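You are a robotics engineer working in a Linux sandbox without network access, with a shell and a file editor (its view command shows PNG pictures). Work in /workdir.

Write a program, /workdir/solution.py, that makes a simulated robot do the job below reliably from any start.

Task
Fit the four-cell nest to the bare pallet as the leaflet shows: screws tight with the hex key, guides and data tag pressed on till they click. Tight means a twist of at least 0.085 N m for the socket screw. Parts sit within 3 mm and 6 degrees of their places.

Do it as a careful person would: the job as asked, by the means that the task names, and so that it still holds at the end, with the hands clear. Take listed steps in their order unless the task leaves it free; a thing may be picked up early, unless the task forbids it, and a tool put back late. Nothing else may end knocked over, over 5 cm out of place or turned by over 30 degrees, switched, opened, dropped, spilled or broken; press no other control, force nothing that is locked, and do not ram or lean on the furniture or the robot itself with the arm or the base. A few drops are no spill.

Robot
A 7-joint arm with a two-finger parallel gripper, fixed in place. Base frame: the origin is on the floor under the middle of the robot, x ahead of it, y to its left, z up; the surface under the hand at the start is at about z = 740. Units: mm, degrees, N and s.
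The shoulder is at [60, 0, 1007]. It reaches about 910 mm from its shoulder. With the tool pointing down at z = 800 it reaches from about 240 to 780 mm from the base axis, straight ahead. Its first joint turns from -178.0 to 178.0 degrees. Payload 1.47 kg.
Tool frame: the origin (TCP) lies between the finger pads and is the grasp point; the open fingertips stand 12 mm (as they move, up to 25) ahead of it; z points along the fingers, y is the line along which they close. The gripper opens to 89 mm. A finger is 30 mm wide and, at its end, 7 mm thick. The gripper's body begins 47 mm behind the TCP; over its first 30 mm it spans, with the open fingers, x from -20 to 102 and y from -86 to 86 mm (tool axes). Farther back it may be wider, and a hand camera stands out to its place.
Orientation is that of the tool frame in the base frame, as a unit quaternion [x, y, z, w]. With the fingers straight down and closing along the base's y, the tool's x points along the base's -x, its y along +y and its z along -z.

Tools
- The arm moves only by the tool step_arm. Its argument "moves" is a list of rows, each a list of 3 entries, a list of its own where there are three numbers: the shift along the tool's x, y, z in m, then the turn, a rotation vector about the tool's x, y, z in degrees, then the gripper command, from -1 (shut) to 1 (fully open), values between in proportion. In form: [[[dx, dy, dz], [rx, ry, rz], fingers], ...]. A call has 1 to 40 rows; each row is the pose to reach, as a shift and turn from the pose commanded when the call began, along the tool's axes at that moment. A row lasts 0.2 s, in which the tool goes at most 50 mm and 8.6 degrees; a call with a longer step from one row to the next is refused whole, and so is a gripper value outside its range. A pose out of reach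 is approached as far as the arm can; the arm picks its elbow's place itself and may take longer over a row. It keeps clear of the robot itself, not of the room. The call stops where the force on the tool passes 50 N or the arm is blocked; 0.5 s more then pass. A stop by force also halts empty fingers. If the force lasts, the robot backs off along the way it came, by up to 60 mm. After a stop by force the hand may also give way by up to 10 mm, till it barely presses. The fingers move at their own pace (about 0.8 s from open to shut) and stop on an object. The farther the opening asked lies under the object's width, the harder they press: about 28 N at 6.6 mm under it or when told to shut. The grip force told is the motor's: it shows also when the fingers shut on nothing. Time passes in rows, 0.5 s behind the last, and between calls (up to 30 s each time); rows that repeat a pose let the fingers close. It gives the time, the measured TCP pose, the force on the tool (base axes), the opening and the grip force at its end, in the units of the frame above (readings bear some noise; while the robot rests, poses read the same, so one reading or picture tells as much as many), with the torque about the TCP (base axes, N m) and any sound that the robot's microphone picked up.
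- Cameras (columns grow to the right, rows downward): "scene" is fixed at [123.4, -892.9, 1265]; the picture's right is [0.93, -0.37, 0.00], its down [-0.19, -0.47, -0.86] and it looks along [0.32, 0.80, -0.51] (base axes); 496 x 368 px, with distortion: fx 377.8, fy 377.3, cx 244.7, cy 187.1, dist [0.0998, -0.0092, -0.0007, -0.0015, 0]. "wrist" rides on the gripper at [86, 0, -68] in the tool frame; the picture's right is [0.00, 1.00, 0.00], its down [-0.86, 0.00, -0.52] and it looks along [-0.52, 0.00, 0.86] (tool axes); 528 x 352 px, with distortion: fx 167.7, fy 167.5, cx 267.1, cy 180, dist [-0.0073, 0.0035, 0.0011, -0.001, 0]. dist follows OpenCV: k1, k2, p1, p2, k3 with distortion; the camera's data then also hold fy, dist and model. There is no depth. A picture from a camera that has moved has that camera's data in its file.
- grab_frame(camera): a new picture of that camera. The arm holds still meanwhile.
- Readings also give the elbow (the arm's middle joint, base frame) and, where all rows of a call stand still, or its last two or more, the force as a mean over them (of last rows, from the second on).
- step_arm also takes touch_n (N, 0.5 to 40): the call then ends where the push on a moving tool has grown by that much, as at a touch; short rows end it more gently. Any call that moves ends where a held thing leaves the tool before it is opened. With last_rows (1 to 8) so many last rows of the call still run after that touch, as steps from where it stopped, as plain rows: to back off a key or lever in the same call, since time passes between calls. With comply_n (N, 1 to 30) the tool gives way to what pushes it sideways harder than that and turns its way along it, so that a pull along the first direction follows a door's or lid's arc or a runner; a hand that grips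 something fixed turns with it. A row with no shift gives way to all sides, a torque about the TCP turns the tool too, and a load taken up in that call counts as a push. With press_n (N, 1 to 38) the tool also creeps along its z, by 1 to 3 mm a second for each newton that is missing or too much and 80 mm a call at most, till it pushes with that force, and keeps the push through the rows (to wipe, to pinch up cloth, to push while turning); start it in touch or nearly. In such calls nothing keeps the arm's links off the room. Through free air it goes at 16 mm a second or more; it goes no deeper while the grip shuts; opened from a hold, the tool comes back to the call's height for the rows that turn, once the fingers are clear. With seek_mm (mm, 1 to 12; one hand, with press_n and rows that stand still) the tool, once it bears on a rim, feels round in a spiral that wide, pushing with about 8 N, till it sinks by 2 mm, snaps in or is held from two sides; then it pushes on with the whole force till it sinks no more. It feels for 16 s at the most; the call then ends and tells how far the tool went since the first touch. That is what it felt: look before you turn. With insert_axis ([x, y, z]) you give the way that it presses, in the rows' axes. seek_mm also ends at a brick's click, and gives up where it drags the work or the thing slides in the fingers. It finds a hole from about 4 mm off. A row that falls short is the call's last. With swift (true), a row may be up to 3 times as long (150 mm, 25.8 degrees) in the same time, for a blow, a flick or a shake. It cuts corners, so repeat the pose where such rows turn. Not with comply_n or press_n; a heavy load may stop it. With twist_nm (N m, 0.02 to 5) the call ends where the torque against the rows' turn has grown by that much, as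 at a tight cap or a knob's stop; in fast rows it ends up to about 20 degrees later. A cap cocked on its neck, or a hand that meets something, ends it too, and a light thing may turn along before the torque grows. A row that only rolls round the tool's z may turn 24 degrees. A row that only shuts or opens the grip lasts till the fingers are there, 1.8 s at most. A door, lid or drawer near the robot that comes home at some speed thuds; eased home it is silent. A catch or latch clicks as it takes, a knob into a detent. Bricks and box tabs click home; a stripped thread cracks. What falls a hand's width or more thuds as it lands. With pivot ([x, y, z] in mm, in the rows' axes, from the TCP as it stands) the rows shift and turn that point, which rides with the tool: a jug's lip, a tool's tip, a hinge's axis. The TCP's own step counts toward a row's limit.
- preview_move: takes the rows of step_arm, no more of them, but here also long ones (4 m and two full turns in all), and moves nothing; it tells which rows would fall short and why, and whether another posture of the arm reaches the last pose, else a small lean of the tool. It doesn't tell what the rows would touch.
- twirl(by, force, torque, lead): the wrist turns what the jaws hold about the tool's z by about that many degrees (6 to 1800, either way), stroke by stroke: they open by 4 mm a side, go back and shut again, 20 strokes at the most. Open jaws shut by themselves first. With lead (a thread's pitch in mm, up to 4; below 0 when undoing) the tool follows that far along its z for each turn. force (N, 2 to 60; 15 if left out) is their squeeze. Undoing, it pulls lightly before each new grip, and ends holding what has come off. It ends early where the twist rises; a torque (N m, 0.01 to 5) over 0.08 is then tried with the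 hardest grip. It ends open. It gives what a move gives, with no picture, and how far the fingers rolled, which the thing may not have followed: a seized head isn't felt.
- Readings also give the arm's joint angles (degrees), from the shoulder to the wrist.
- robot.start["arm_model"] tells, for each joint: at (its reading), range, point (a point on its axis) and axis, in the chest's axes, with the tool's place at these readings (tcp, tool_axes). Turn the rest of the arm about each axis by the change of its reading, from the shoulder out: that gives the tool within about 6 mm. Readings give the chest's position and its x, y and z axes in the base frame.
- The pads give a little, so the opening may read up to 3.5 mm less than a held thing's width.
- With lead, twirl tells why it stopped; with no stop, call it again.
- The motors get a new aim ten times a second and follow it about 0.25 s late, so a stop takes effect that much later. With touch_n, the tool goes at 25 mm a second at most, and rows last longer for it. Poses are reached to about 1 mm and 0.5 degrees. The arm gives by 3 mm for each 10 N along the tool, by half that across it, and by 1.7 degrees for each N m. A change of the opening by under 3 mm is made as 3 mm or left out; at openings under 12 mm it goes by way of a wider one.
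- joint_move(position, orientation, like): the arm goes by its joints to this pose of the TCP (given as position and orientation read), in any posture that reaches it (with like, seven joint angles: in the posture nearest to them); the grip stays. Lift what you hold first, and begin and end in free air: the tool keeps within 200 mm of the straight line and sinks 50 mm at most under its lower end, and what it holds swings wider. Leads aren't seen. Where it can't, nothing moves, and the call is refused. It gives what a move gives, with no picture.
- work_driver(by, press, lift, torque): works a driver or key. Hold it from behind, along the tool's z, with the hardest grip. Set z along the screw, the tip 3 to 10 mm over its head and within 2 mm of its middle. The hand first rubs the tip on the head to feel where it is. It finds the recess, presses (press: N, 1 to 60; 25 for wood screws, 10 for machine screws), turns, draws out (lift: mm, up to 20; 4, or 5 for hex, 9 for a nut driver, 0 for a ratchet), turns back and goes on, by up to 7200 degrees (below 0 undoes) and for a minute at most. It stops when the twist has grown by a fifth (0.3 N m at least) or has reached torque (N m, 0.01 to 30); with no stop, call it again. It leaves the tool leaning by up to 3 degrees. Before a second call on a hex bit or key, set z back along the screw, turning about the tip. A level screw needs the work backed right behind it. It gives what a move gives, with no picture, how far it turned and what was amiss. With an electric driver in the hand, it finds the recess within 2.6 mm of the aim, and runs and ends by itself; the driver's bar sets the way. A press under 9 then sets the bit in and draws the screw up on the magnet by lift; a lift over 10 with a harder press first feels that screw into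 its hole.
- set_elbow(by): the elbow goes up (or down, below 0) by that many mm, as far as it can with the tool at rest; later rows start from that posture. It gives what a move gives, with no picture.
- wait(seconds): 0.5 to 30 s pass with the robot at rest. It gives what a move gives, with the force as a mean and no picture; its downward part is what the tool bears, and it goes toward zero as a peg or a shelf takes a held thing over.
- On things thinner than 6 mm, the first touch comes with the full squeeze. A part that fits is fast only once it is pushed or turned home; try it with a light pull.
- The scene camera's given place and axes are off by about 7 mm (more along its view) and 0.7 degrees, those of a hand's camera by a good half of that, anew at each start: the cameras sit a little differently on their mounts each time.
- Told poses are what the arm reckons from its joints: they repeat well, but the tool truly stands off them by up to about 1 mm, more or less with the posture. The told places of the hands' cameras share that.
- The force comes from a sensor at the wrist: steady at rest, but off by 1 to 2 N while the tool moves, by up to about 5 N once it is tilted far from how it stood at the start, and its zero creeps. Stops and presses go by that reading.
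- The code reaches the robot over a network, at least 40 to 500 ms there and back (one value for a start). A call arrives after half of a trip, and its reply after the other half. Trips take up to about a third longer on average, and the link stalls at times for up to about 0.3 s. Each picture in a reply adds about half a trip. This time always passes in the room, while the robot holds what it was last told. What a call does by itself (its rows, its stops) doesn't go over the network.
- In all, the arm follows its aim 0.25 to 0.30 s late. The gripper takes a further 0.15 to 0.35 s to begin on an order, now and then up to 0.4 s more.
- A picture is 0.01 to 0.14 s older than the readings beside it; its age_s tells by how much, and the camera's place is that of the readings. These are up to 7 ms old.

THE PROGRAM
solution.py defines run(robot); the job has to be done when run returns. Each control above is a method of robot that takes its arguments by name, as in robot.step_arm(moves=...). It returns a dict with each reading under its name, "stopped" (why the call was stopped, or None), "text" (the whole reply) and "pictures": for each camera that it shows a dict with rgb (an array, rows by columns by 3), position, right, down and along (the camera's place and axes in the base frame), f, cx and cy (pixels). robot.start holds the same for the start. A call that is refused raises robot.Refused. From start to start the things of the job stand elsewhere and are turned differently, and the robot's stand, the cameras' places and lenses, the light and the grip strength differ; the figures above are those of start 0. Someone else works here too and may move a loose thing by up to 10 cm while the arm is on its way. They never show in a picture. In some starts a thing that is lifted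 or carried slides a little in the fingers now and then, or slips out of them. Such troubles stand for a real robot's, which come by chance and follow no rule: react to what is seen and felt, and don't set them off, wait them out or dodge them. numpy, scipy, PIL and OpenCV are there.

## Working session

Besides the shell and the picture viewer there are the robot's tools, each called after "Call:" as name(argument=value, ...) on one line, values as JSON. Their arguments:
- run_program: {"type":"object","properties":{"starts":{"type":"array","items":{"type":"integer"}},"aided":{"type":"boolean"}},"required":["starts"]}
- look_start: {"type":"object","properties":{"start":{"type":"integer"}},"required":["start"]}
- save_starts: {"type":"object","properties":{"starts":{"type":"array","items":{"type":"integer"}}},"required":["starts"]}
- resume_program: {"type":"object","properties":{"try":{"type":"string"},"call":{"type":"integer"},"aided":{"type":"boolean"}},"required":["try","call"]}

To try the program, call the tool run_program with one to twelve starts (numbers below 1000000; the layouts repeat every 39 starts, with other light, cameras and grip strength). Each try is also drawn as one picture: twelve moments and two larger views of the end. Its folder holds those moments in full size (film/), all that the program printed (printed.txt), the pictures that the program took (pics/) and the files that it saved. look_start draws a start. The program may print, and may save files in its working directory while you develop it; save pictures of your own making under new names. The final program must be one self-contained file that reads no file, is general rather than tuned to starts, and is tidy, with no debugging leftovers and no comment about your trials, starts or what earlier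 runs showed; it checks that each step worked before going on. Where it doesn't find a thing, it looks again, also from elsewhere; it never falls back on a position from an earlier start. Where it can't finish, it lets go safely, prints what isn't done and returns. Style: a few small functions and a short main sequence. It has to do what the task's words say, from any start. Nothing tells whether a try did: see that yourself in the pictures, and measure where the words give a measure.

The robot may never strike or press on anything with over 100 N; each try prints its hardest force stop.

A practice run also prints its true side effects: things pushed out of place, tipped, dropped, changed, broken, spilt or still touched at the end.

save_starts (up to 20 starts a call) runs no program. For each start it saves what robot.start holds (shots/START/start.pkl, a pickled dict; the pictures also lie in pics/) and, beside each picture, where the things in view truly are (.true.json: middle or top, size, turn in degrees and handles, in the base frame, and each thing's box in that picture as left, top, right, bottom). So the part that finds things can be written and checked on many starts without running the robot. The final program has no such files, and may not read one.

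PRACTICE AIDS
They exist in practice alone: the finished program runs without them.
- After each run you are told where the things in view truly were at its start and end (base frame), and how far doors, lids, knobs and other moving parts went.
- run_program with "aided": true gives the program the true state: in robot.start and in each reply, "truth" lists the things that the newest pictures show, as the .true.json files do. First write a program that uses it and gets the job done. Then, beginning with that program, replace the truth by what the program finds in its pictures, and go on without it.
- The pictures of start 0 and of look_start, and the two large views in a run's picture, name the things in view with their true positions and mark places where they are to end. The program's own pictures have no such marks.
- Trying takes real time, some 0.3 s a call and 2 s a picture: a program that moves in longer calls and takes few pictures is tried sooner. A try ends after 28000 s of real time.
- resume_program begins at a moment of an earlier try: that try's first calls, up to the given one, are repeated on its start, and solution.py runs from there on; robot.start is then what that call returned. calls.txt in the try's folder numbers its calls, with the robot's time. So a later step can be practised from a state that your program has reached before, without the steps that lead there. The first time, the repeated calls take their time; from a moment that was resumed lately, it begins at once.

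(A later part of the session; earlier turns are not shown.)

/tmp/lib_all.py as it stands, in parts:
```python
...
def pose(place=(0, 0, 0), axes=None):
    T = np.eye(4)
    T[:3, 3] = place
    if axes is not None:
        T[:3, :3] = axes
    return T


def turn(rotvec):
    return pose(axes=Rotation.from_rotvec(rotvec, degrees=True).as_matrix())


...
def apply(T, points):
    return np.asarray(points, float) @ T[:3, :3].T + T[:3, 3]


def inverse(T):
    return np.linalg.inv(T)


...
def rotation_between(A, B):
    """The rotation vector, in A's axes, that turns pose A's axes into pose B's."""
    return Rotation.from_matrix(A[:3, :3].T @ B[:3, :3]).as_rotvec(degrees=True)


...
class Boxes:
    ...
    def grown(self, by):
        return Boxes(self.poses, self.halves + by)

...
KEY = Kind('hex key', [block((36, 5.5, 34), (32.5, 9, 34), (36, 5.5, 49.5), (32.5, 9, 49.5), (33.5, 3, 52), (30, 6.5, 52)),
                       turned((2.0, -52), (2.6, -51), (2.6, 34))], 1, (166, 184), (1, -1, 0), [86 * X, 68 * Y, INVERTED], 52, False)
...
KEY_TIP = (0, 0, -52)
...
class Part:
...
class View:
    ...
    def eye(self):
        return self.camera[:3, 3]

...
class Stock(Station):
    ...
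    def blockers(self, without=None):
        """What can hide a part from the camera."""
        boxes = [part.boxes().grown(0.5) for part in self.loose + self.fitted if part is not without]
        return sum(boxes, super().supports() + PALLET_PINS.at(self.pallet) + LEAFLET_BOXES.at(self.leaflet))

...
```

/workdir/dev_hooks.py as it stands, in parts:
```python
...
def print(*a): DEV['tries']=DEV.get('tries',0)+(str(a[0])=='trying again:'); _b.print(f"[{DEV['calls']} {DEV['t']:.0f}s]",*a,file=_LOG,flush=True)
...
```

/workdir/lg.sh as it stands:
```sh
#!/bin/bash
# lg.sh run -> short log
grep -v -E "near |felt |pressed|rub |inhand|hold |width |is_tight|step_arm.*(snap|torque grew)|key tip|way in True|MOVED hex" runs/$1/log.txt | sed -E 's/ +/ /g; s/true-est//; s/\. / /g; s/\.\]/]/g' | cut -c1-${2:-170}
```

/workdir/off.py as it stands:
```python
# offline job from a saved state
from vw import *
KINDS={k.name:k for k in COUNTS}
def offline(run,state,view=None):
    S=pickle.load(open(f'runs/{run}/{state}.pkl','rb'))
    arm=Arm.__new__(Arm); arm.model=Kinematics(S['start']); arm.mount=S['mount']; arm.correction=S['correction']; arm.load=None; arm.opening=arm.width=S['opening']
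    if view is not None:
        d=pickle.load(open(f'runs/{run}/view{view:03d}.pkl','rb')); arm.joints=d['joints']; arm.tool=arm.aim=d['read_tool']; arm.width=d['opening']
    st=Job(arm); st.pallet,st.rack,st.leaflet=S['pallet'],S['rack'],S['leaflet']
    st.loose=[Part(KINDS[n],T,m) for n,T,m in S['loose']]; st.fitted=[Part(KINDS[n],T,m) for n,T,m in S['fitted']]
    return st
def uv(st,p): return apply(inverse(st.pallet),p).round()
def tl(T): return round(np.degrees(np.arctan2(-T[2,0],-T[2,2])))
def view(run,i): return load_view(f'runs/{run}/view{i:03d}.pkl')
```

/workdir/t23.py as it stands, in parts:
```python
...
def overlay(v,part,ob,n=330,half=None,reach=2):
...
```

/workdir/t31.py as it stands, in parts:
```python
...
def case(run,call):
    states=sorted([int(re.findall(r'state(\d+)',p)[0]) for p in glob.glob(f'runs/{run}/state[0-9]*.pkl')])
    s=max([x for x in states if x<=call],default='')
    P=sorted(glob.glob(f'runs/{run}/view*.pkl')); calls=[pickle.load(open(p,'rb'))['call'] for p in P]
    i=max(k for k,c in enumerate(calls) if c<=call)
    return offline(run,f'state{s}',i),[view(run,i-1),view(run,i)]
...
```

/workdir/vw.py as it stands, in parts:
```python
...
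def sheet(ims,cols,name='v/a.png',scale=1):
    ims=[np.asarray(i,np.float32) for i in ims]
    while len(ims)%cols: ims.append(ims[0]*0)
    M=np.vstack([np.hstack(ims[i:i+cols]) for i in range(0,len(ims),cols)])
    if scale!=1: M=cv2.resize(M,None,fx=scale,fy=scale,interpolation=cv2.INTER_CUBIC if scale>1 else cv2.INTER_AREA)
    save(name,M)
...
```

View /workdir/v/a.png

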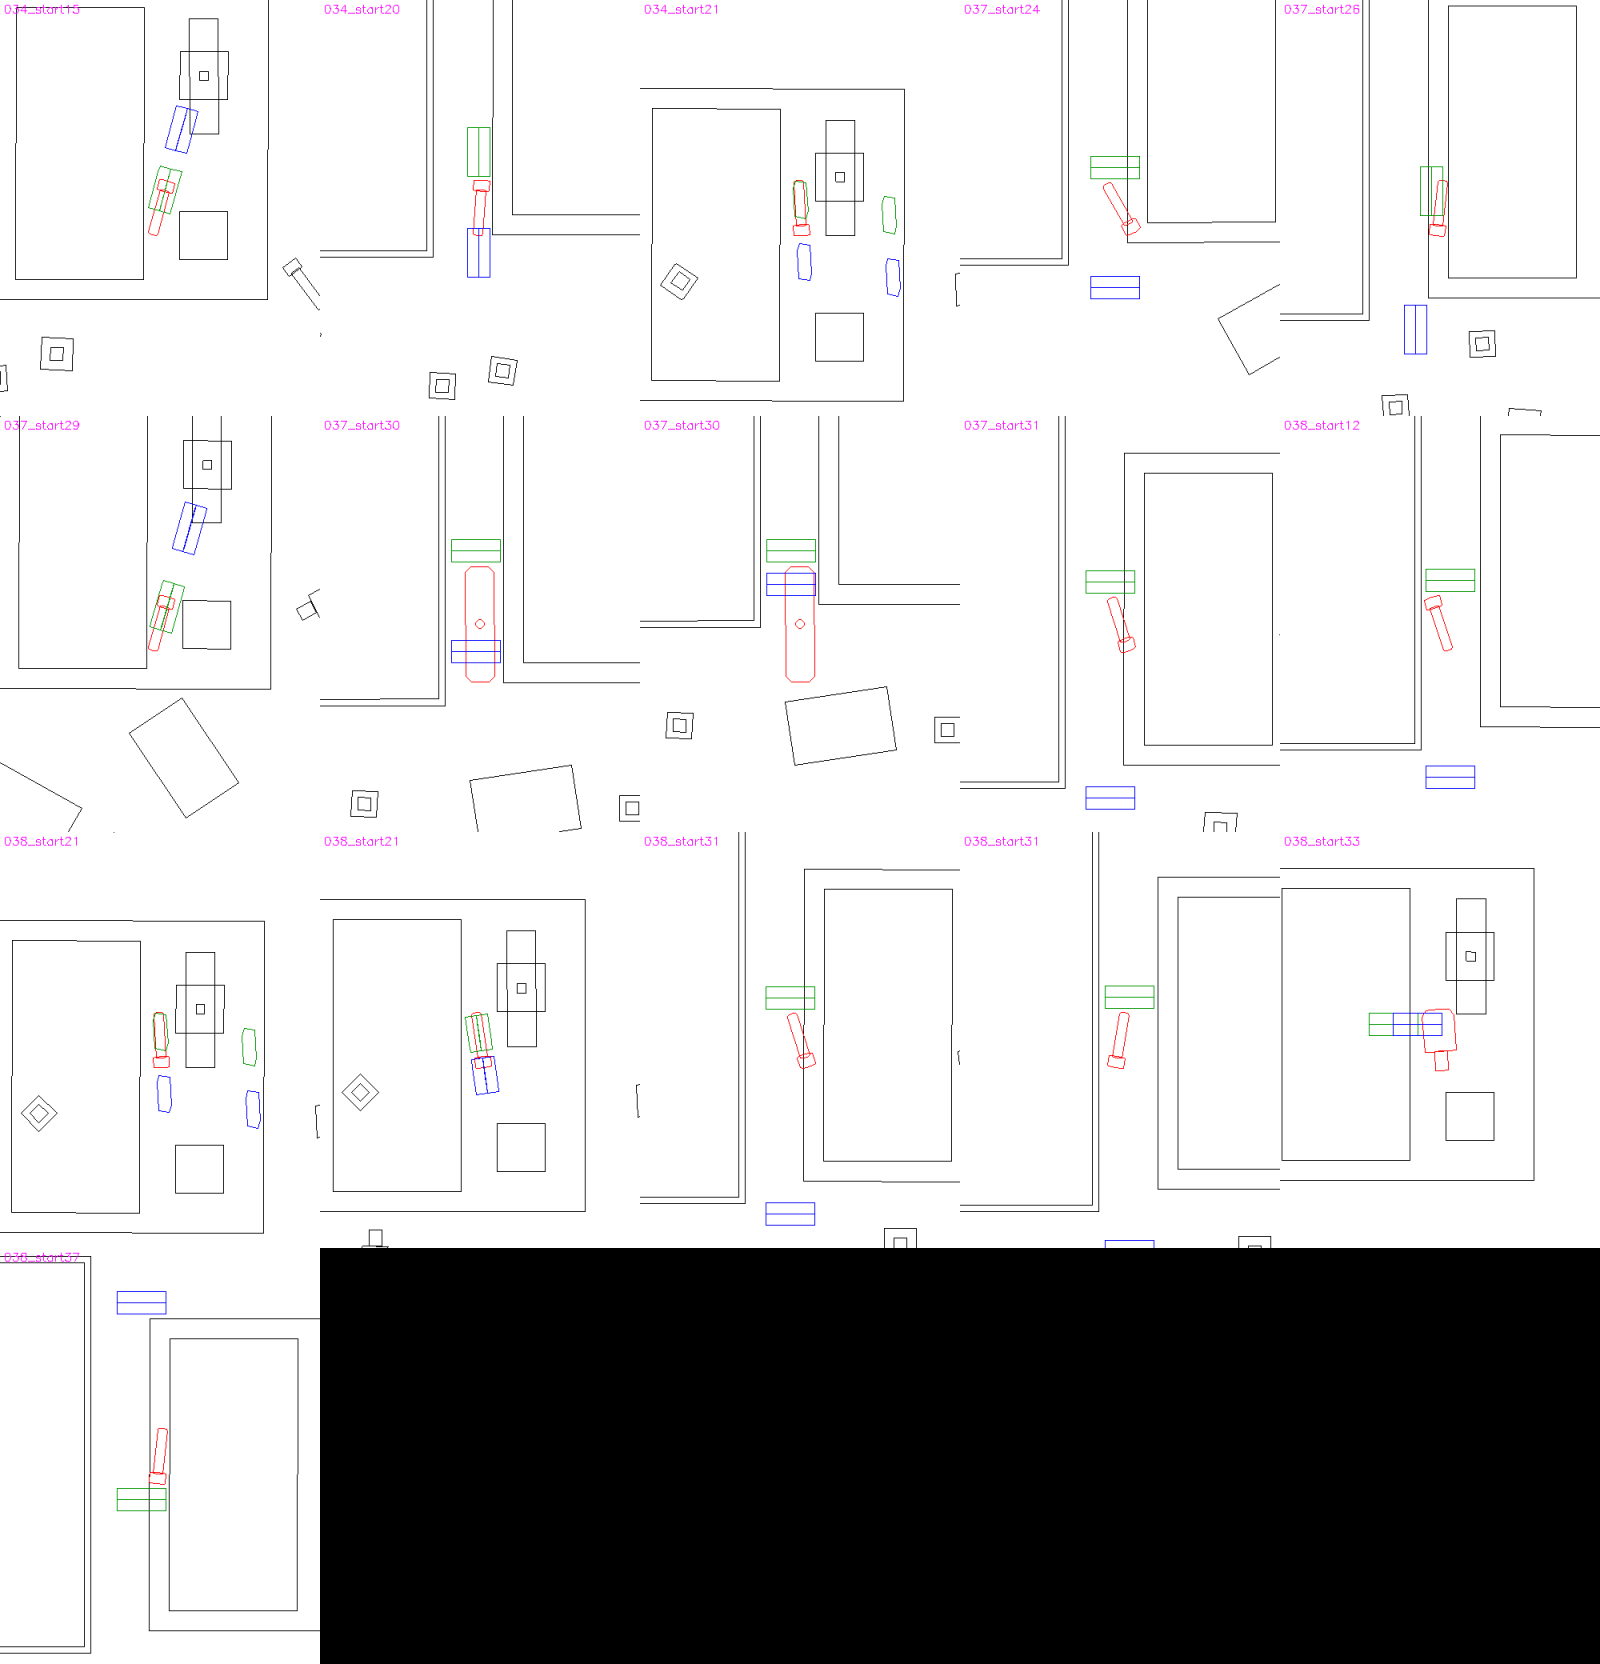

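```bash
cd /workdir; ./lg.sh 038_start30 210 | sed -n 14,90p
```

```text
[108 197s] take screw [ 258 -105 -23] m0.84 cost 4.8 w 10 25 tilts -41 53 to [-108 45 31] view 30
[131 236s] DONE screw  [ 0.8 -1.16 0.36] tilt 0 0.0 yaw 124.0 -90.0 
[131 236s] === advance screw [108 -45 16]
[136 244s] take screw [ -69 -188 -26] m0.90 cost 2.4 w 10 25 tilts 35 34 to [-165 -70 4] view 37
[156 282s] take screw [-166 -70 4] m0.87 cost 3.1 w 10 25 tilts -48 38 to [108 -45 27] view 40
[165 300s] step_arm {} [371.0, 100.1, 843.2] F [0.4, 0.5, -0.1] w 0.0 ['stopped in row 3: the held thing left the tool']
[165 300s] trying again: it slipped out of the fingers
[165 300s] LOOK FOR {'screw': 1} view 41
[171 311s] still missing {}
[175 318s] take screw [-137 -78 4] m0.90 cost 0.6 w 10 25 tilts 12 12 to [-290 -40 -26] view 46
[192 350s] take screw [-290 -40 -26] m0.87 cost 3.1 w 10 25 tilts 48 -38 to [108 -45 27] view 49
[212 380s] DONE screw  [ 0.71 -1.12 0.36] tilt 0 0.0 yaw -102.0 -90.0 
[212 380s] === advance screw [-108 -45 16]
[217 390s] CLEAR hex key [390 30 26]
[217 390s] === advance hex key [290 -80 26]
[221 406s] take hex key [390 30 26] m0.77 cost 0.8 w 18 33 tilts 15 15 to [290 -80 26] view 56
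[232 425s] joint_move {} [366.0, -334.9, 895.2] F [0.7, 0.7, -0.1] w 0.0 ['heard: thud', 'stopped: the held thing left the tool']
[232 425s] trying again: it slipped out of the fingers
[232 425s] LOOK FOR {'hex key': 1} view 57
[238 432s] still missing {}
[242 442s] take hex key [265 -80 -22] m0.65 cost 4.1 w 72 79 tilts -35 45 to [290 -80 26] view 62
[274 496s] take hex key [207 -44 13] m0.70 cost 2.0 w 72 87 tilts -12 34 to [150 85 7] view 71
[291 526s] take hex key [151 85 10] m0.83 cost 2.8 w 72 87 tilts -44 45 to [290 -80 26] view 74
[336 590s] DONE hex key  [0.42 1.72 0.36] tilt 4 0.0 yaw 1.0 0.0 
[342 600s] take screw [379 88 -24] m0.85 cost 2.7 w 10 25 tilts -2 -12 to [150 85 4] view 79
[361 634s] take screw [151 85 4] m0.91 cost 3.7 w 10 25 tilts 33 -53 to [-108 -45 31] view 82
[380 663s] DONE screw  [ 0.8 -1.12 0.36] tilt 0 0.0 yaw -134.0 -90.0 
[380 663s] === tighten screw [108 45 16]
[385 670s] take hex key [287 -79 26] m0.77 cost 0.0 w 18 33 tilts 0 0 to [290 -80 26] view 87
[432 788s] DONE screw  [ 0.71 -1.16 -4.64] tilt 0 0.0 yaw 3.0 -90.0 
[432 788s] === tighten screw [-108 45 16]
[434 794s] trying again: the key has shifted in the fingers
[434 794s] PUT BACK
[450 821s] take hex key [290 -79 26] m0.82 cost 0.0 w 18 33 tilts 0 0 to [290 -80 26] view 99
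[492 930s] trying again: the key has shifted in the fingers
[493 931s] PUT BACK
[507 954s] trying again: the key does not stand in its place
[507 954s] === advance hex key [390 30 26]
[511 962s] take hex key [289 -75 26] m0.80 cost 1.1 w 18 33 tilts -7 -15 to [390 30 26] view 112
[568 1042s] way in False
[568 1042s] trying again: the hex key does not go in
[569 1044s] PUT BACK
[617 1108s] way in False
[617 1108s] while putting back: the hex key does not go into its hole
[666 1173s] way in False
[666 1173s] while putting back: the hex key does not go into its hole
[681 1197s] take hex key [-167 70 23] m0.77 cost 1.3 w 18 33 tilts 21 -45 to [390 30 26] view 118
[702 1230s] DONE hex key  [ 0.34 -2.37 0.36] tilt 2 0.0 yaw 0.0 0.0 
[708 1239s] take hex key [391 31 26] m0.80 cost 0.0 w 18 33 tilts -1 0 to [390 30 26] view 123
[727 1276s] DONE screw  [ 0.8 -1.16 -4.64] tilt 0 0.0 yaw -85.0 -90.0 
[727 1276s] === tighten screw [108 -45 16]
[754 1354s] trying again: the key has shifted in the fingers
[755 1356s] PUT BACK
[769 1383s] take hex key [390 30 26] m0.76 cost 0.0 w 18 33 tilts 0 0 to [390 30 26] view 134
[792 1430s] DONE screw  [ 0.71 -1.12 -4.64] tilt 0 0.0 yaw 48.0 -90.0 
[792 1430s] === tighten screw [-108 -45 16]
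[836 1548s] DONE screw  [ 0.8 -1.12 -4.64] tilt 0 0.0 yaw 10.0 -90.0 
[836 1548s] === advance hex key [390 30 26]
[836 1548s] PUT BACK
[846 1565s] DONE hex key  [-0.66 -2.37 0.36] tilt 2 0.0 yaw 0.0 0.0 
[846 1565s] === advance side guide [-0 85 20]
[851 1574s] take side guide [ 273 -184 -21] m0.78 cost 3.9 w 64 79 tilts -52 38 to [-0 85 20] view 149
[867 1617s] step_arm {'press_n': 10, 'seek_mm': 4} [542.9, -44.2, 813.4] F [-1.5, -2.0, 8.6] w 64.0 ['the tool went since the first touch: [-0.7, -0.1, -0.1]']
[867 1617s] way in False
[867 1617s] trying again: the side guide does not go in
[868 1619s] PUT BACK
[879 1640s] take side guide [ 272 -185 -20] m0.75 cost 4.4 w 64 71 tilts 51 -38 to [-0 85 20] view 153
[901 1675s] step_arm {'press_n': 10, 'seek_mm': 4} [511.1, -44.9, 811.8] F [-0.9, 0.7, 3.1] w 64.0 ['the tool went since the first touch: [-0.6, -0.9, -9.8]', 'stopped in row 5: it sank and bears again, or is h
[915 1697s] DONE side guide  [ 2.26 -1.18 0.36] tilt 0 0.0 yaw 90.0 -90.0 
[915 1697s] === advance side guide [ 0 -86 20]
[921 1706s] take side guide [ 55 -187 -21] m0.80 cost 3.9 w 64 79 tilts 23 -68 to [-290 50 -10] view 158
[940 1742s] take side guide [-291 50 -9] m0.85 cost 0.5 w 64 79 tilts 15 15 to [ 0 -86 20] view 161
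[956 1773s] step_arm {'press_n': 10, 'seek_mm': 4} [358.1, -44.8, 797.1] F [-0.5, 0.5, 2.4] w 64.0 ['the tool went since the first touch: [0.0, -0.4, 0.2]', 'stopped in row 5: it sank and bears again, or is hel
[970 1792s] DONE side guide  [ 0.26 -1.11 0.36] tilt 0 0.0 yaw -90.0 -90.0 
[970 1792s] === advance stop post [71 45 26]
[975 1809s] take stop post [-15 164 -14] m0.81 cost 0.7 w 16 31 tilts 0 0 to [71 45 26] view 166
[994 1836s] DONE stop post  [ 0.73 -0.16 0.36] tilt 0 0.0 yaw -65.0 -90.0 
```

```bash
cd /workdir; awk '/^\[4[6-9][0-9] /,/^\[56[0-9] /' runs/038_start34/log.txt | cut -c1-170 | grep -v "rub " | head -70
```

```text
[460 940s]     felt -0.3
[461 941s]     pressed (5, 0.6) {} [ 0.2 -0.1  0. ] [-1.7  0.1  4.6]
[463 944s]     felt -0.3
[464 945s]     pressed (5, 0.6) {} [ 0.1  0.  -0.1] [-1.5 -0.6  5.3]
[466 948s]     felt -0.3
[467 950s]     pressed (5, 0.6) {} [ 0.3 -0.1 -0.1] [-1.8 -0.3  5.7]
[469 952s]     felt -0.4
[470 954s]     pressed (5, 0.6) {} [0.7 0.5 0.1] [-1.  -0.4  4.1]
[472 957s]     felt -0.1
[473 958s]     pressed (5, 0.6) {} [ 0.3 -0.1 -0.1] [-2.2  0.2  5.6]
[475 961s]     felt -0.3
[476 962s]     pressed (5, 0.6) {} [ 0.3  0.  -0.1] [-1.6  0.2  5.5]
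[478 965s]     felt 0.0
[479 967s]     pressed (5, 0.6) {} [ 0.3 -0.1 -0.1] [-1.6  0.2  5.4]
[481 970s]     felt -0.2
[482 971s]     pressed (5, 0.6) {} [ 0.1  0.  -0.1] [-1.1 -0.4  3.9]
[484 974s]     felt -0.1
[485 976s]     pressed (5, 0.6) {} [-0.1 -0.3 -0.1] [-1.3  0.4  4.5]
[487 979s]     felt 0.0
[488 980s]     pressed (5, 0.6) {} [ 0.4  0.  -0.1] [-2.1 -0.3  5.3]
[488 980s]     way in False
[488 980s] trying again: the hex key does not go in
[489 982s] PUT BACK
[491 984s]     key tip in tool [-41.   -0.4  98. ]
[491 984s]     hold hex key true-est [-0.14  0.55  0.9 ] tilt 11 9.8 yaw 46.0 46.0 ('in tool', array([ 0.8, -0.5, -0.6]))
[494 988s]     felt -1.2
[495 989s]     pressed (5, 0.6) {} [ 0.1 -0.2 -0.1] [-2.5 -0.2  5.2]
[497 992s]     felt -0.2
[498 993s]     pressed (5, 0.6) {} [ 0.2 -0.2 -0.2] [-2.4 -0.1  5.6]
[500 996s]     felt -0.1
[501 998s]     pressed (5, 0.6) {} [ 0.3 -0.1  0.1] [-2.3  0.2  5.3]
[503 1000s]     felt 0.1
[504 1002s]     pressed (5, 0.6) {} [ 0.1 -0.1 -0.1] [-2.  -0.4  4.5]
[506 1004s]     felt 0.0
[507 1006s]     pressed (5, 0.6) {} [ 0.4 -0.1  0. ] [-1.9 -0.3  5.6]
[509 1008s]     felt -0.3
[510 1010s]     pressed (5, 0.6) {} [ 0.2 -0.2 -0.2] [-2.8 -0.3  5.3]
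[512 1013s]     felt -0.2
[513 1014s]     pressed (5, 0.6) {} [ 0.4 -0.2 -0.2] [-1.4 -0.2  5.4]
[515 1017s]     felt 0.0
[516 1018s]     pressed (5, 0.6) {} [ 0.4 -0.2 -0.1] [-1.2  0.1  5.3]
[518 1021s]     felt -0.0
[519 1022s]     pressed (5, 0.6) {} [ 0.4 -0.1 -0.1] [-1.8  0.1  5.1]
[521 1025s]     felt 0.2
[522 1026s]     pressed (5, 0.6) {} [ 0.9 -0.4 -0.7] [-0.7 -0.5  4.6]
[524 1029s]     felt -0.1
[525 1030s]     pressed (5, 0.6) {} [0.7 0.  0. ] [-1.5  0.1  4.9]
[527 1033s]     felt -0.3
[528 1035s]     pressed (5, 0.6) {} [ 0.4 -0.4 -0.2] [-1.8  0.5  5.9]
[530 1038s]     felt -0.1
[531 1039s]     pressed (5, 0.6) {} [ 0.2 -0.2 -0.1] [-2.2 -0.2  5.8]
[533 1042s]     felt -0.7
[534 1043s]     pressed (5, 0.6) {} [ 0.1 -0.1 -0.2] [-1.3 -0.2  5.1]
[536 1046s]     felt 0.0
[537 1048s]     pressed (5, 0.6) {} [ 0.4 -0.1 -0.1] [-1.7 -0.5  5.3]
[537 1048s]     way in False
[537 1048s] while putting back: the hex key does not go into its hole
[540 1050s]     key tip in tool [-39.8  -0.5  98.2]
[540 1050s]     hold hex key true-est [-0.44  0.33  0.54] tilt 10 9.3 yaw 45.0 45.1 ('in tool', array([ 0.2, -0.5, -0.5]))
[543 1055s]     felt -1.1
[544 1056s]     pressed (5, 0.6) {} [ 0.1 -0.1 -0.1] [-2.3 -0.3  5.5]
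[546 1059s]     felt -0.2
[547 1060s]     pressed (5, 0.6) {} [ 0.2 -0.2 -0.1] [-1.8 -0.4  5.2]
[549 1063s]     felt 0.3
[550 1064s]     pressed (5, 0.6) {} [ 0.1 -0.1 -0.1] [-2.  -0.4  5.6]
[552 1067s]     felt -0.0
[553 1068s]     pressed (5, 0.6) {} [-0.2  0.  -0.2] [-1.8 -0.3  5.4]
[555 1071s]     felt 0.1
[556 1072s]     pressed (5, 0.6) {} [-0.1  0.  -0.2] [-0.9 -1.   5. ]
[558 1075s]     felt -0.2
```

```bash
cd /workdir; grep -v "rub \|felt\|pressed\|near \|step_arm" runs/038_start34/log.txt | awk '/^\[41[0-9] /,/^\[62[0-9] /' | cut -c1-190 | head -40; ./lg.sh 038_start34 | grep -n "key"; echo ----; grep -v "rub \|felt\|pressed\|near \|step_arm" runs/038_start30/log.txt | awk '/^\[49[0-9] /,/^\[70[0-9] /' | cut -c1-190 | head -40
```

```text
[415 874s]     is_tight True eased to 0.0 free 0.0
[416 875s]     DONE screw true-est [ 0.99 -0.61 -5.24] tilt 0 0.0 yaw 107.0 -44.9 
[416 875s] === advance hex key [390.  30.  26.]
[416 875s] PUT BACK
[418 878s]     key tip in tool [ 0.2  0.2 97.6]
[418 878s]     hold hex key true-est [ 0.41 -0.03 -0.36] tilt 0 0.1 yaw 45.0 44.8 ('in tool', array([0.3, 0.3, 0.4]))
[421 885s]     MOVED hex key [666.0, 122.0, 806.0] 45.0 -> [666.0, 122.0, 796.0] 45.0 0
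[423 889s]     MOVED hex key [667.0, 123.0, 796.0] 45.0 -> [661.0, 118.0, 796.0] 45.0 7
[431 898s] take hex key [288. -40.  26.] m0.77 cost 1.1 w 18 33 tilts -31 -22 to [390.  30.  26.] view 89
[440 913s]    width 18.2
[442 915s]     key tip in tool [-43.8   2.2  98.1]
[442 915s]     hold hex key true-est [1.17 2.31 2.18] tilt 1 4.1 yaw 45.0 44.4 ('in tool', array([ 3.1, -0.8, -1.1]))
[488 980s]     way in False
[488 980s] trying again: the hex key does not go in
[489 982s] PUT BACK
[491 984s]     key tip in tool [-41.   -0.4  98. ]
[491 984s]     hold hex key true-est [-0.14  0.55  0.9 ] tilt 11 9.8 yaw 46.0 46.0 ('in tool', array([ 0.8, -0.5, -0.6]))
[537 1048s]     way in False
[537 1048s] while putting back: the hex key does not go into its hole
[540 1050s]     key tip in tool [-39.8  -0.5  98.2]
[540 1050s]     hold hex key true-est [-0.44  0.33  0.54] tilt 10 9.3 yaw 45.0 45.1 ('in tool', array([ 0.2, -0.5, -0.5]))
[582 1111s]     way in True
[582 1112s]     MOVED hex key [659.0, 117.0, 803.0] 45.0 -> [660.0, 118.0, 797.0] 45.0 9
[584 1116s]     MOVED hex key [660.0, 117.0, 796.0] 45.0 -> [660.0, 120.0, 796.0] 45.0 8
[592 1125s] take hex key [287. -40.  26.] m0.80 cost 1.5 w 18 33 tilts 31 22 to [390.  30.  26.] view 95
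[601 1143s]    width 18.2
[603 1145s]     key tip in tool [38.1 -0.7 99.1]
[603 1145s]     hold hex key true-est [ 0.22 -1.03  0.24] tilt 1 1.0 yaw 45.0 44.8 ('in tool', array([ 0.4, -0.9, -0.4]))
[606 1153s]     MOVED hex key [783.0, 97.0, 829.0] 45.0 -> [783.0, 98.0, 796.0] 45.0 1
[611 1158s]     DONE hex key true-est [-0.46 -0.83 -0.24] tilt 0 0.0 yaw 45.0 45.0 
[611 1158s] === advance side guide [-0. 86. 20.]
[618 1170s] take side guide [ 173. -198.  -21.] m0.85 cost 3.2 w 64 79 tilts 30 -60 to [-290.   50.  -10.] view 100
[625 1184s]    width 64.0
2:[32 50s] set up [('rail', [-289.0, 24.0, -18.0], np.float64(1.0)), ('rail', [-387.0, 35.0, -19.0], np.float64(1.0)), ('x key', [390.0, 30.0, 26.0], np.float64(0.89)), ('g
25:[217 383s] === advance hex key [290 -35 26]
26:[222 393s] take hex key [390 30 26] m0.85 cost 0.9 w 18 33 tilts -23 -22 to [290 -35 26] view 52
27:[246 426s] DONE hex key  [ 2.21 0.39 -0.24] tilt 2 0.0 yaw 45.0 45.0 
28:[252 435s] take hex key [290 -33 26] m0.73 cost 0.0 w 18 33 tilts 4 0 to [290 -35 26] view 57
36:[416 875s] === advance hex key [390 30 26]
38:[431 898s] take hex key [288 -40 26] m0.77 cost 1.1 w 18 33 tilts -31 -22 to [390 30 26] view 89
40:[488 980s] trying again: the hex key does not go in
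43:[537 1048s] while putting back: the hex key does not go into its hole
44:[592 1125s] take hex key [287 -40 26] m0.80 cost 1.5 w 18 33 tilts 31 22 to [390 30 26] view 95
45:[611 1158s] DONE hex key  [-0.46 -0.83 -0.24] tilt 0 0.0 yaw 45.0 45.0 
----
[492 930s] trying again: the key has shifted in the fingers
[493 931s] PUT BACK
[495 934s]     key tip in tool [ -1.2   0.1 109. ]
[495 934s]     hold hex key true-est [ 1.89 -0.12  0.16] tilt 0 0.3 yaw 0.0 0.0 ('in tool', array([ 1.9,  0.1, -0.1]))
[498 940s]     MOVED hex key [362.0, -334.0, 802.0] 0.0 -> [362.0, -334.0, 796.0] 0.0 1
[500 944s]     MOVED hex key [363.0, -335.0, 796.0] 0.0 -> [368.0, -333.0, 796.0] 0.0 8
[507 954s] trying again: the key does not stand in its place
[507 954s] === advance hex key [390.  30.  26.]
[511 962s] take hex key [289. -75.  26.] m0.80 cost 1.1 w 18 33 tilts -7 -15 to [390.  30.  26.] view 112
[520 978s]    width 18.0
[522 980s]     key tip in tool [-27.4  -4.  111.2]
[522 980s]     hold hex key true-est [ 1.89 -1.32  2.01] tilt 1 2.6 yaw 0.0 0.6 ('in tool', array([ 2.3,  1.3, -1.4]))
[568 1042s]     way in False
[568 1042s] trying again: the hex key does not go in
[569 1044s] PUT BACK
[571 1045s]     key tip in tool [-27.3  -3.1 111.2]
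[571 1045s]     hold hex key true-est [ 2.58 -0.84  1.88] tilt 9 9.2 yaw -1.0 -0.4 ('in tool', array([ 2.8,  1. , -1.4]))
[617 1108s]     way in False
[617 1108s] while putting back: the hex key does not go into its hole
[620 1110s]     key tip in tool [-27.8  -2.8 111.1]
[620 1110s]     hold hex key true-est [ 3.05 -0.46  2.47] tilt 8 9.4 yaw -1.0 -0.4 ('in tool', array([ 3.3,  0.7, -2. ]))
[666 1173s]     way in False
[666 1173s] while putting back: the hex key does not go into its hole
[670 1182s]     MOVED hex key [511.0, 124.0, 834.0] 119.0 -> [511.0, 124.0, 795.0] 119.0 66
[681 1197s] take hex key [-167.   70.   23.] m0.77 cost 1.3 w 18 33 tilts 21 -45 to [390.  30.  26.] view 118
[690 1212s]    width 18.0
[693 1216s]     key tip in tool [-67.9  -0.2  81.4]
[693 1216s]     hold hex key true-est [-0.12 -0.11  3.12] tilt 1 0.4 yaw 0.0 0.5 ('in tool', array([ 2.1,  0.1, -2.3]))
[697 1222s]     way in True
[698 1227s]     MOVED hex key [472.0, -434.0, 800.0] 0.0 -> [472.0, -434.0, 796.0] 0.0 1
[702 1230s]     DONE hex key true-est [ 0.34 -2.37  0.36] tilt 2 0.0 yaw 0.0 0.0 
```

```bash
cd /workdir; cat src/e_finding.py; cat t23.py
```

```text
# ---------------------------------------------------------------- finding parts in pictures

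CELL = 2.0
TUMBLES = Rotation.random(3000, random_state=0).as_matrix()
EDGE_BIAS = 0.25    # pixels by which blur makes a part look smaller


@dataclass
class Site:
    """What parts can lie on, be hidden by and stand in."""
    supports: Boxes
    blockers: Boxes
    holes: np.ndarray       # the middles of their rims


def yielding(shifts=(), turns=(), lever=0 * Z):
    """The stiffness of a part that can shift along some axes and turn about others, lever away from its middle."""
    motions = np.array([4 * np.r_[axis, 0, 0, 0] for axis in shifts]
                       + [7 * np.r_[np.radians(np.cross(lever, axis)), axis] for axis in turns])
    return inverse(motions.T @ motions + 1e-5 * np.eye(6))


FREE = yielding((X, Y, Z), (X, Y, Z))
RESTING = yielding((X, Y), (Z,))


def outline(view, kind, T, obstacles, count=48):
    """The visible points of the part's outline, and the outline's normals there in the picture."""
    hulls, points, normals = [], [], []
    for solid in kind.solids[:kind.shown]:
        corners = apply(T, solid)
        pixels = np.float32(view.project(corners))
        order = cv2.convexHull(pixels, returnPoints=False)[:, 0]
        after = np.roll(order, -1)
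        sides = pixels[after] - pixels[order]
        ends = np.cumsum(distance(sides, 0) + 1e-6)
        along = (np.arange(count) + 0.5) / count * ends[-1]
        i = np.searchsorted(ends, along)
        back = ((ends[i] - along) / (distance(sides[i], 0) + 1e-6))[:, None]
        points.append(back * corners[order[i]] + (1 - back) * corners[after[i]])
        normals.append(unit(sides[i] + 1e-9) @ [[0, -1], [1, 0]])
        hulls.append(pixels[order])
    points, normals = np.vstack(points), np.vstack(normals)
    keep = view.shows(points + 1.5 * unit(view.eye - T[:3, 3]) + Z, obstacles)
    if len(hulls) > 1:
        beside = view.project(points) + normals
        keep &= [all(cv2.pointPolygonTest(hull, tuple(p), False) < 0 for hull in hulls) for p in beside]
    return points[keep], normals[keep]


def edges(view, kind, T, obstacles, reach):
    """Along the outline: how it moves with the pose, how far off the picture's edge is, and how clear that is."""
    points, normals = outline(view, kind, T, obstacles)
    if kind is KEY_SHAFT and len(points) < 16:
        points, normals = outline(view, kind, T, obstacles, 200)
    if len(points) < 12:
        return np.zeros((0, 6)), np.zeros(0), np.zeros(0), np.zeros(0)
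    pixels = view.project(points)
    slopes = np.stack([np.sum((view.project(points + axis) - pixels) * normals, 1) for axis in (X, Y, Z)], 1)
    scale = np.median(distance(slopes, 0))
    span = max(2.0, reach * scale)
    steps = np.arange(-np.ceil(span) - 2, np.ceil(span) + 2.1, 0.5)
    profile = sample(view.smooth, pixels[:, None] + steps[:, None] * normals[:, None], cv2.INTER_CUBIC).clip(0)
    likeness = np.log(profile + 8) @ kind.mix
    leaves = np.clip((likeness[:, :-6] - likeness[:, 6:] - 0.1) / 0.25, 0, 1)
    change, steps = distance(profile[:, 2:-4], profile[:, 4:-2]), steps[3:-3] + EDGE_BIAS
    best = (leaves * change * np.exp(-0.5 * (steps / span) ** 2))[:, 1:-1].argmax(1) + 1
    before, peak, after = (change[np.arange(len(best)), best + k] for k in (-1, 0, 1))
    offsets = steps[best] + np.clip(0.25 * (before - after) / np.minimum(before - 2 * peak + after, -1e-9), -0.5, 0.5)
    clear = leaves[np.arange(len(best)), best]
    motion = np.hstack([slopes, np.radians(np.cross(points - T[:3, 3], slopes))])
    return motion, offsets, clear, np.exp(-(offsets / (0.5 + 0.7 * scale)) ** 2)


def fit_outline(kind, T, views, obstacles, stiffness, reaches=(6, 4, 3, 2, 1.5)):
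    """The part whose outline lies best on the pictures' edges, starting from the pose T."""
    for reach in reaches:
        found = [edges(view, kind, T, obstacles, reach) for view in views]
        if kind is KEY:
            found += [edges(view, KEY_SHAFT, T, obstacles + KEY_HANDLE.at(T), reach) for view in views]
        motion, offsets, clear, near = map(np.concatenate, zip(*found))
        step = np.zeros(6)
        for _ in range(3):
            weighted = motion.T * (clear / (1 + ((offsets - motion @ step) / (0.4 * reach)) ** 2))
            step = np.linalg.solve(weighted @ motion + stiffness, weighted @ offsets)
        T = nudged(T, step)
    return Part(kind, T, np.sum(clear * near) / (len(near) + 6))


def best_views(views, kind, T, obstacles, count=4):
    """The views that show most of the part from nearest by."""
    worth = [len(outline(view, kind, T, obstacles)[0]) / distance(view.eye, T[:3, 3]) for view in views]
    return [views[i] for i in np.argsort(worth)[::-1][:count]]


def agreement(kind, views, points, obstacles):
    """For a map of points: the share of the views that see the kind's colour there."""
    votes = np.array([sample(view.mask(kind.colour), view.project(points)) for view in views])
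    likely = votes.sum(0) > 0.5
    shown = np.array([view.shows(points[likely], obstacles) for view in views])
    share = np.zeros(likely.shape, np.float32)
    share[likely] = (votes[:, likely] * shown).sum(0) / (shown.sum(0) + 0.3)
    return share


def footprint(kind, T):
    """A filter that answers 1 to the part's shape from above, and less to larger shapes."""
    middle = int(kind.size * 0.7 / CELL) + 5
    inside = np.zeros((2 * middle + 1,) * 2, np.uint8)
    for solid in kind.solids[:kind.shown]:
        corners = apply(T, solid)[:, :2]
        corners = ((corners - unit(corners - corners.mean(0))) / CELL + middle) * 16
        cv2.fillConvexPoly(inside, cv2.convexHull(np.int32(corners)), 1, shift=4)
    ring = cv2.dilate(inside, np.ones((7, 7))) - cv2.dilate(inside, np.ones((3, 3)))
    return np.float32(inside / inside.sum() - 0.6 * ring / ring.sum())


def grounded(part, site):
    """The part, without any match where it would hang in the air or be sunk into its support."""
    kind, T = part.kind, part.pose
    if kind in (POST, PEG) and T[2, 2] < -0.95:     # over a hole, it only seems to stand on its head
        T = next((pose((*T[:2, 3], hole[2] + kind.seat)) for hole in site.holes if distance(hole[:2], T[:2, 3]) < 2.5), T)
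    foot = apply(T, (0, 0, kind.points[:, 2].min()))
    in_hole = T[2, 2] > 0.85 and distance(site.holes[:, :2], foot[:2]).min() < 6
    points = apply(T, kind.solids[0] if in_hole else kind.points)
    sunk = (site.supports.grown([-2.5, -2.5, 0]).top(points) - points[:, 2]).max()
    slack, allowance = (4.0, 0.12) if kind is KEY else (0, 0)       # the key's thin shaft shines, and fits less well
    possible = sunk < 2.5 + slack and kind.boxes.at(T).gap(site.blockers) < 3.5 + slack
    return Part(kind, raised(T, max(0.0, sunk - slack)), (part.match + allowance) * possible)


def right_way_up(part, views, obstacles):
    """A part whose outline is much the same upside down, turned as the dark holes in one of its faces show."""
    patch = np.array([[(x, y, 0) for x in np.linspace(-1, 1, 7)] for y in np.linspace(-1, 1, 7)])

    def darkness(T):
        total = 0.0
        for view, dot in itertools.product(views, FACE_DOTS.get(part.kind, [])):
            middle, normal = apply(T, dot), T[:3, 2] * np.sign(dot[2])
            facing = normal @ unit(view.eye - middle)
            if facing > 0.15 and view.shows(middle[None] + normal, obstacles)[0]:
                hole, face = (sample(view.image(GREY), view.project(apply(T, dot + reach * patch))) for reach in (3, 8))
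                total += facing * (0.8 - np.percentile(hole, 15) / max(np.median(face), 1))
        return total

    flipped = part.pose @ turn(INVERTED)
    return Part(part.kind, flipped, part.match) if darkness(flipped) > darkness(part.pose) + 0.03 else part


def settle(kind, guesses, views, site):
    """The best fit from resting poses; a leaning pose is taken only where it is clearly better."""
    views = best_views(views, kind, guesses[0], site.blockers)
    fits = sorted((fit_outline(kind, T, views, site.blockers, RESTING) for T in guesses), key=lambda part: -part.match)
    if fits[0].match > 0.3 and len(views) > 1:
        for part in fits[:2]:
            fits.append(fit_outline(kind, part.pose, views, site.blockers, FREE, (4, 3, 2, 1.5, 1.5)))
            fits[-1].match -= 0.06
    return right_way_up(max((grounded(part, site) for part in fits), key=lambda part: part.match), views, site.blockers)


def bridging(T, obstacles):
    """A rail's level pose T, pitched and raised so that it rests on whatever is under it."""
    along, slopes = np.linspace(-120, 120, 61), np.linspace(-0.4, 0.4, 81)
    heights = obstacles.top(T[:3, 3] + np.outer(along, T[:3, 0]))
    lifts = (heights - np.outer(slopes, along)).max(1)
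    i = (lifts + np.abs(slopes)).argmin()
    pitch = np.cross(T[:3, 0], Z) * np.degrees(np.arctan(slopes[i]))
    return nudged(T, np.r_[0, 0, lifts[i] - apply(T, RAIL.points)[:, 2].min(), pitch])


def find_resting(kind, count, views, ground, site):
    """Parts of a kind that rest on the ground, a map of points in rows along y and columns along x."""
    frame = turn(Z * heading(ground[0, 1] - ground[0, 0]))
    share = agreement(kind, views, ground + Z * (4 if kind is SCREW else 13), site.blockers)
    yaws = range(0, 180, 3) if kind is RAIL else range(0, 360, 15)
    laid = [[turn(Z * yaw) @ rest for yaw in ([0] if kind.is_round and abs(rest[2, 2]) > 0.9 else yaws)] for rest in kind.laid(kind.rests)]
    answers = [np.array([cv2.filter2D(share, -1, footprint(kind, T)) for T in poses]) for poses in laid]
    best = np.max([answer.max(0) for answer in answers], 0)
    parts = []
    for _ in range(count + 8):
        if best.max() < 0.3 or sum(part.match > 0.65 for part in parts) >= count:
            break
        away = distance(ground[..., :2], ground.reshape(-1, 3)[best.argmax(), :2])
        near = away < 0.4 * kind.size
        guesses = []
        for poses, answer in zip(laid, answers):
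            i, j = np.unravel_index(answer[:, near].argmax(), (len(poses), near.sum()))
            guess, reverse = (pose(ground[near][j]) @ frame @ poses[k] for k in (i, i - len(poses) // 2))
            guesses += [bridging(guess, site.blockers)] if kind is RAIL else [guess, reverse][:len(poses)]
        part = settle(kind, guesses, views, site)
        best[away < 0.3 * kind.size] = 0
        if part.match > 0.45 and all(part.boxes().gap(other.boxes()) > -4 for other in parts):
            parts.append(part)
            covered = cv2.convexHull(np.int32(apply(inverse(pose(ground[0, 0]) @ frame) @ part.pose, kind.points)[:, :2] / CELL))
            covered = cv2.dilate(cv2.fillConvexPoly(np.zeros(best.shape), covered, 1), np.ones((5, 5))) > 0
            for answer in answers + [best]:
                answer[..., covered] = 0
    return parts


def sightings(kind, views):
    """Places where lines of sight to patches of the kind's colour meet."""
    lines, places = [], [np.zeros((0, 3))]
    for view in views:
        _, _, stats, middles = cv2.connectedComponentsWithStats(np.uint8(view.mask(kind.colour)))
        lines.append((view.eye, view.rays(middles[stats[:, 4] > 30])))
    for (eye, ours), (other_eye, theirs) in itertools.combinations(lines, 2):
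        normals = np.cross(ours[:, None], theirs)
        spread = distance(normals, 0) + 1e-9
        along = np.sum(np.cross(other_eye - eye, theirs) * normals, -1) / spread ** 2
        meet = (np.abs(normals @ (other_eye - eye)) < 6 * spread) & (spread > 0.2) & (np.abs(along - 250) < 200)
        places.append((eye + along[..., None] * ours[:, None])[meet])
    return np.vstack(places)


def attitudes(kind, place, views, obstacles):
    """Poses at any angle that cover the patches of colour round a place, the best first, and the share covered."""
    coloured = np.vstack(kind.solids[:kind.shown])
    middle = coloured.mean(0)
    probes = [(kind.colour, 0.75 * (coloured[::len(coloured) // 40 + 1] - middle))]
    if kind is KEY:
        probes.append((BLACK, np.linspace(KEY_TIP, 25 * Z, 12) - middle))
    cover = 0
    for colour, points in probes:
        points = place + points @ TUMBLES.transpose(0, 2, 1)
        cover += np.mean([sample(cv2.blur(view.mask(colour), (3, 3)), view.project(points)) for view in views], (0, 2))
    best = cover.argsort()[::-1][:60]
    return [pose(place, R) @ pose(-middle) for R in TUMBLES[best]], cover.max() / len(probes)


def find_leaning(kind, known, views, ground, site):
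    """Parts of a kind that lie at any angle, away from the known ones."""
    places = sightings(kind, views)
    places = places[[distance(ground[::8, ::8], place).min() < 100 for place in places]]
    places = places[np.abs(places[:, 2] - site.supports.top(places) - 45) < 50]
    places = places[agreement(kind, views, places[None], site.blockers)[0] > 0.6] if len(places) else places
    found, parts = [], []
    for place in places:
        if all(distance(place, other) > 5 for other in [part.place for part in known] + [other for other, *_ in found]):
            near = [view for view in sorted(views, key=lambda view: distance(view.eye, place))
                    if view.shows(place[None] + 3 * Z, site.blockers)[0]][:3]
            if len(near) > 1 and len(found) < 40:
                found.append((place, near, *attitudes(kind, place, near, site.blockers)))
    for _, near, poses, cover in sorted(found, key=lambda entry: -entry[3])[:4]:
        guesses = []
        for T in poses if cover > 0.55 else []:
            if all(T[:3, 2] @ other[:3, 2] < 0.9 or not kind.is_round and abs(T[:3, 0] @ other[:3, 0]) < 0.85 for other in guesses):
                guesses.append(T)
        fits = [fit_outline(kind, T, near, site.blockers, FREE, (8, 6, 4, 3, 2, 1.5)) for T in guesses[:7]]
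        parts += [right_way_up(grounded(Part(kind, part.pose, part.match - 0.1), site), near, site.blockers) for part in fits]
    return parts


def find_coloured(kind, count, views, ground, site):
    """The count best parts of a kind, at most."""
    parts = find_resting(kind, count, views, ground, site)
    sure = [part for part in parts if part.match > 0.7]
    if len(sure) < count and kind is not RAIL:
        parts += find_leaning(kind, sure, views, ground, site)
    best = []
    for part in sorted(parts, key=lambda part: -part.match):
        if part.match > 0.45 and all(part.boxes().gap(other.boxes()) > -4 for other in best):
            best.append(part)
    return best[:count]


def fit_rail(T, views, obstacles):
    """The rail whose holes lie best on those in the pictures, starting from the pose T."""
    for search in (8.0, 3.0):
        seen = [(view, *measure_dots(view, T, RAIL_DOTS, search, obstacles)) for view in views]

        def misfit(step):
            errors = [(view.project(apply(nudged(T, step), points)) - pixels).ravel() for view, points, pixels in seen]
            return np.concatenate(errors + [step * [0.01, 0.01, 0.1, 0.3, 0.3, 0.01]])

        fit = least_squares(misfit, np.zeros(6), loss='soft_l1', f_scale=0.4)
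        T = nudged(T, fit.x)
    holes = {tuple(point) for _, points, _ in seen for point in points}
    return Part(RAIL, T, len(holes) / 6 * (np.median(np.abs(fit.fun)) < 0.7))


def find_rails(known, views, levels, obstacles):
    """The rails, other than the known ones, that lie on one of the levels."""
    rails = list(known)
    for level, view in itertools.product(levels, views):
        spots = dark_spots(view, level + RAIL_HEIGHT)
        while len(rails) < len(RAIL_PLACES):
            for rail in rails:
                spots = spots[np.abs(apply(inverse(rail.pose), spots)[:, :2] / [130, 20]).max(1) > 1]
            T = find_pattern(spots, RAIL_DOTS, level + RAIL.seat, spare=1, tolerance=2.5)
            rail = None if T is None else fit_rail(T, best_views(views, RAIL, T, obstacles), obstacles)
            if rail is None or rail.match < 0.8 or any(rail.boxes().gap(other.boxes()) < -3 for other in rails):
                break
            rails.append(rail)
    return rails[len(known):]


def find_leaflet(views, ground):
    """The leaflet's pose, from where its lower edge ends the green mat."""
    green = np.zeros(ground.shape[:2], np.float32)
    for view in views:
        light = view.image(GREY)
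        mat = np.pad(np.float32((view.image((-1, 1, 0)) > 0.13 * light) & (light > 40))[1:-1, 1:-1], 1)
        green = np.maximum(green, sample(mat, view.project(ground)))
    middle = 130
    x, y = np.meshgrid(*[np.arange(-middle, middle + 1) * CELL] * 2)
    best = (0, None)
    for yaw in np.arange(-25, 25.1, 0.5):
        along, back = np.moveaxis(np.stack([x, y], -1) @ turn(Z * yaw)[:2, :2], -1, 0)
        depth = np.minimum(210 - np.abs(along), back)
        rim = np.float32(-np.sign(depth) * (np.abs(depth) < 10) * (back < 60))
        answer = cv2.filter2D(green, -1, 2 * rim / np.abs(rim).sum())
        if answer.max() > best[0]:
            place = ground.reshape(-1, 3)[answer.argmax()]
            best = (answer.max(), pose(place) @ turn(Z * (yaw + heading(ground[0, 1] - ground[0, 0]))))
    return best[1] if best[0] > 0.55 else None


from off import *
def overlay(v,part,ob,n=330,half=None,reach=2):
    half=half or part.kind.size*0.75+6
    c=v.project(part.place); s=max(distance(v.project(part.place+a),c) for a in(X,Y,Z)); h=half*s; k=n/(2*h)
    M=np.array([[k,0,n/2-k*c[0]],[0,k,n/2-k*c[1]]])
    im=cv2.warpAffine(v.rgb,M,(n,n),flags=cv2.INTER_CUBIC)
    for kind in [part.kind]+[KEY_SHAFT]*(part.kind is KEY):
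      pts,nr=outline(v,kind,part.pose,ob)
      if len(pts)>=12:
        _,off,cl,_=edges(v,kind,part.pose,ob,reach); px=v.project(pts)
        for p,nn,o,c_ in zip(px,nr,off,cl):
            cv2.circle(im,tuple(np.int32(M@[*p,1]+.5)),1,(0,255,255),-1)
            if c_>.3: cv2.circle(im,tuple(np.int32(M@[*(p+nn*o),1]+.5)),1,(255,255,255),-1)
    cv2.putText(im,f'{part.match:.2f} {s:.1f}',(3,14),0,.45,(255,255,0),1)
    return im
if __name__=='__main__':
  st=offline('037_start30','state198',56)
  st.loose=[p for p in st.loose if p.kind is not KEY]; ims=[]
  for idx in ([55,56],[74,75],[76,77]):
    V=[view('037_start30',i) for i in idx]
    P=st.find(KEY,V,st.limits_round(np.array([340,-310,750]),220))
    ims+=[overlay(v,P[0],st.blockers()) for v in V]
  sheet(ims,3)
```

```bash
cd /workdir; cat > t32.py <<'E'
from t23 import *
from t31 import case
import re
ims=[]
for run,call,tipT in (('038_start30',522,(-27.4,-4,111.2)),('038_start34',442,(-43.8,2.2,98.1)),('038_start34',603,(38.1,-0.7,99.1))):
    st,V=case(run,call); v=V[1]
    t=[t for t in v.truth if t['name']=='hex key'][0]; print(v.path,t, rotation_between(np.eye(4),v.tool).round(1), v.tool[:3,:3].round(2))
    T=pose(t['centre'])@turn(Z*t['yaw']); v.hand=v.hand.grown(-1.5)
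    print('truth tip in tool (upright)',apply(inverse(v.tool)@T,KEY_TIP),'y axis',(inverse(v.tool)@T)[:3,1])
    st.loose=[p for p in st.loose if p.kind is not KEY]
    ims.append(overlay(v,Part(KEY,T),st.blockers(),n=520,half=60))
sheet(ims,3)
E
python3 t32.py
```

```text
runs/038_start30/view113.pkl {'name': 'hex key', 'centre': [474.0, -434.0, 850.0], 'size': [72.0, 18.0, 104.0], 'yaw': 0.0, 'tilt': 1, 'foot_top_z': [797.0, 903.0]} [-178.5    0.1  -23.5] [[ 0.97 -0.    0.26]
 [-0.   -1.   -0.  ]
 [ 0.26 -0.   -0.97]]
truth tip in tool (upright) [-24.53   0.8  109.63] y axis [-0. -1. -0.]
runs/038_start34/view090.pkl {'name': 'hex key', 'centre': [782.0, 96.0, 857.0], 'size': [72.0, 18.0, 104.0], 'yaw': 45.0, 'tilt': 1, 'foot_top_z': [804.0, 910.0]} [-155.8  -64.4  -31.1] [[ 0.65  0.71  0.27]
 [ 0.65 -0.71  0.27]
 [ 0.38  0.   -0.92]]
truth tip in tool (upright) [-38.14   1.13  98.85] y axis [-0. -1. -0.]
runs/038_start34/view096.pkl {'name': 'hex key', 'centre': [782.0, 96.0, 857.0], 'size': [72.0, 18.0, 104.0], 'yaw': 45.0, 'tilt': 1, 'foot_top_z': [804.0, 910.0]} [-60.8 146.6  12. ] [[-0.65 -0.71  0.27]
 [-0.65  0.71  0.27]
 [-0.38 -0.   -0.92]]
truth tip in tool (upright) [38.5  -0.75 98.68] y axis [-0.  1. -0.]
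```

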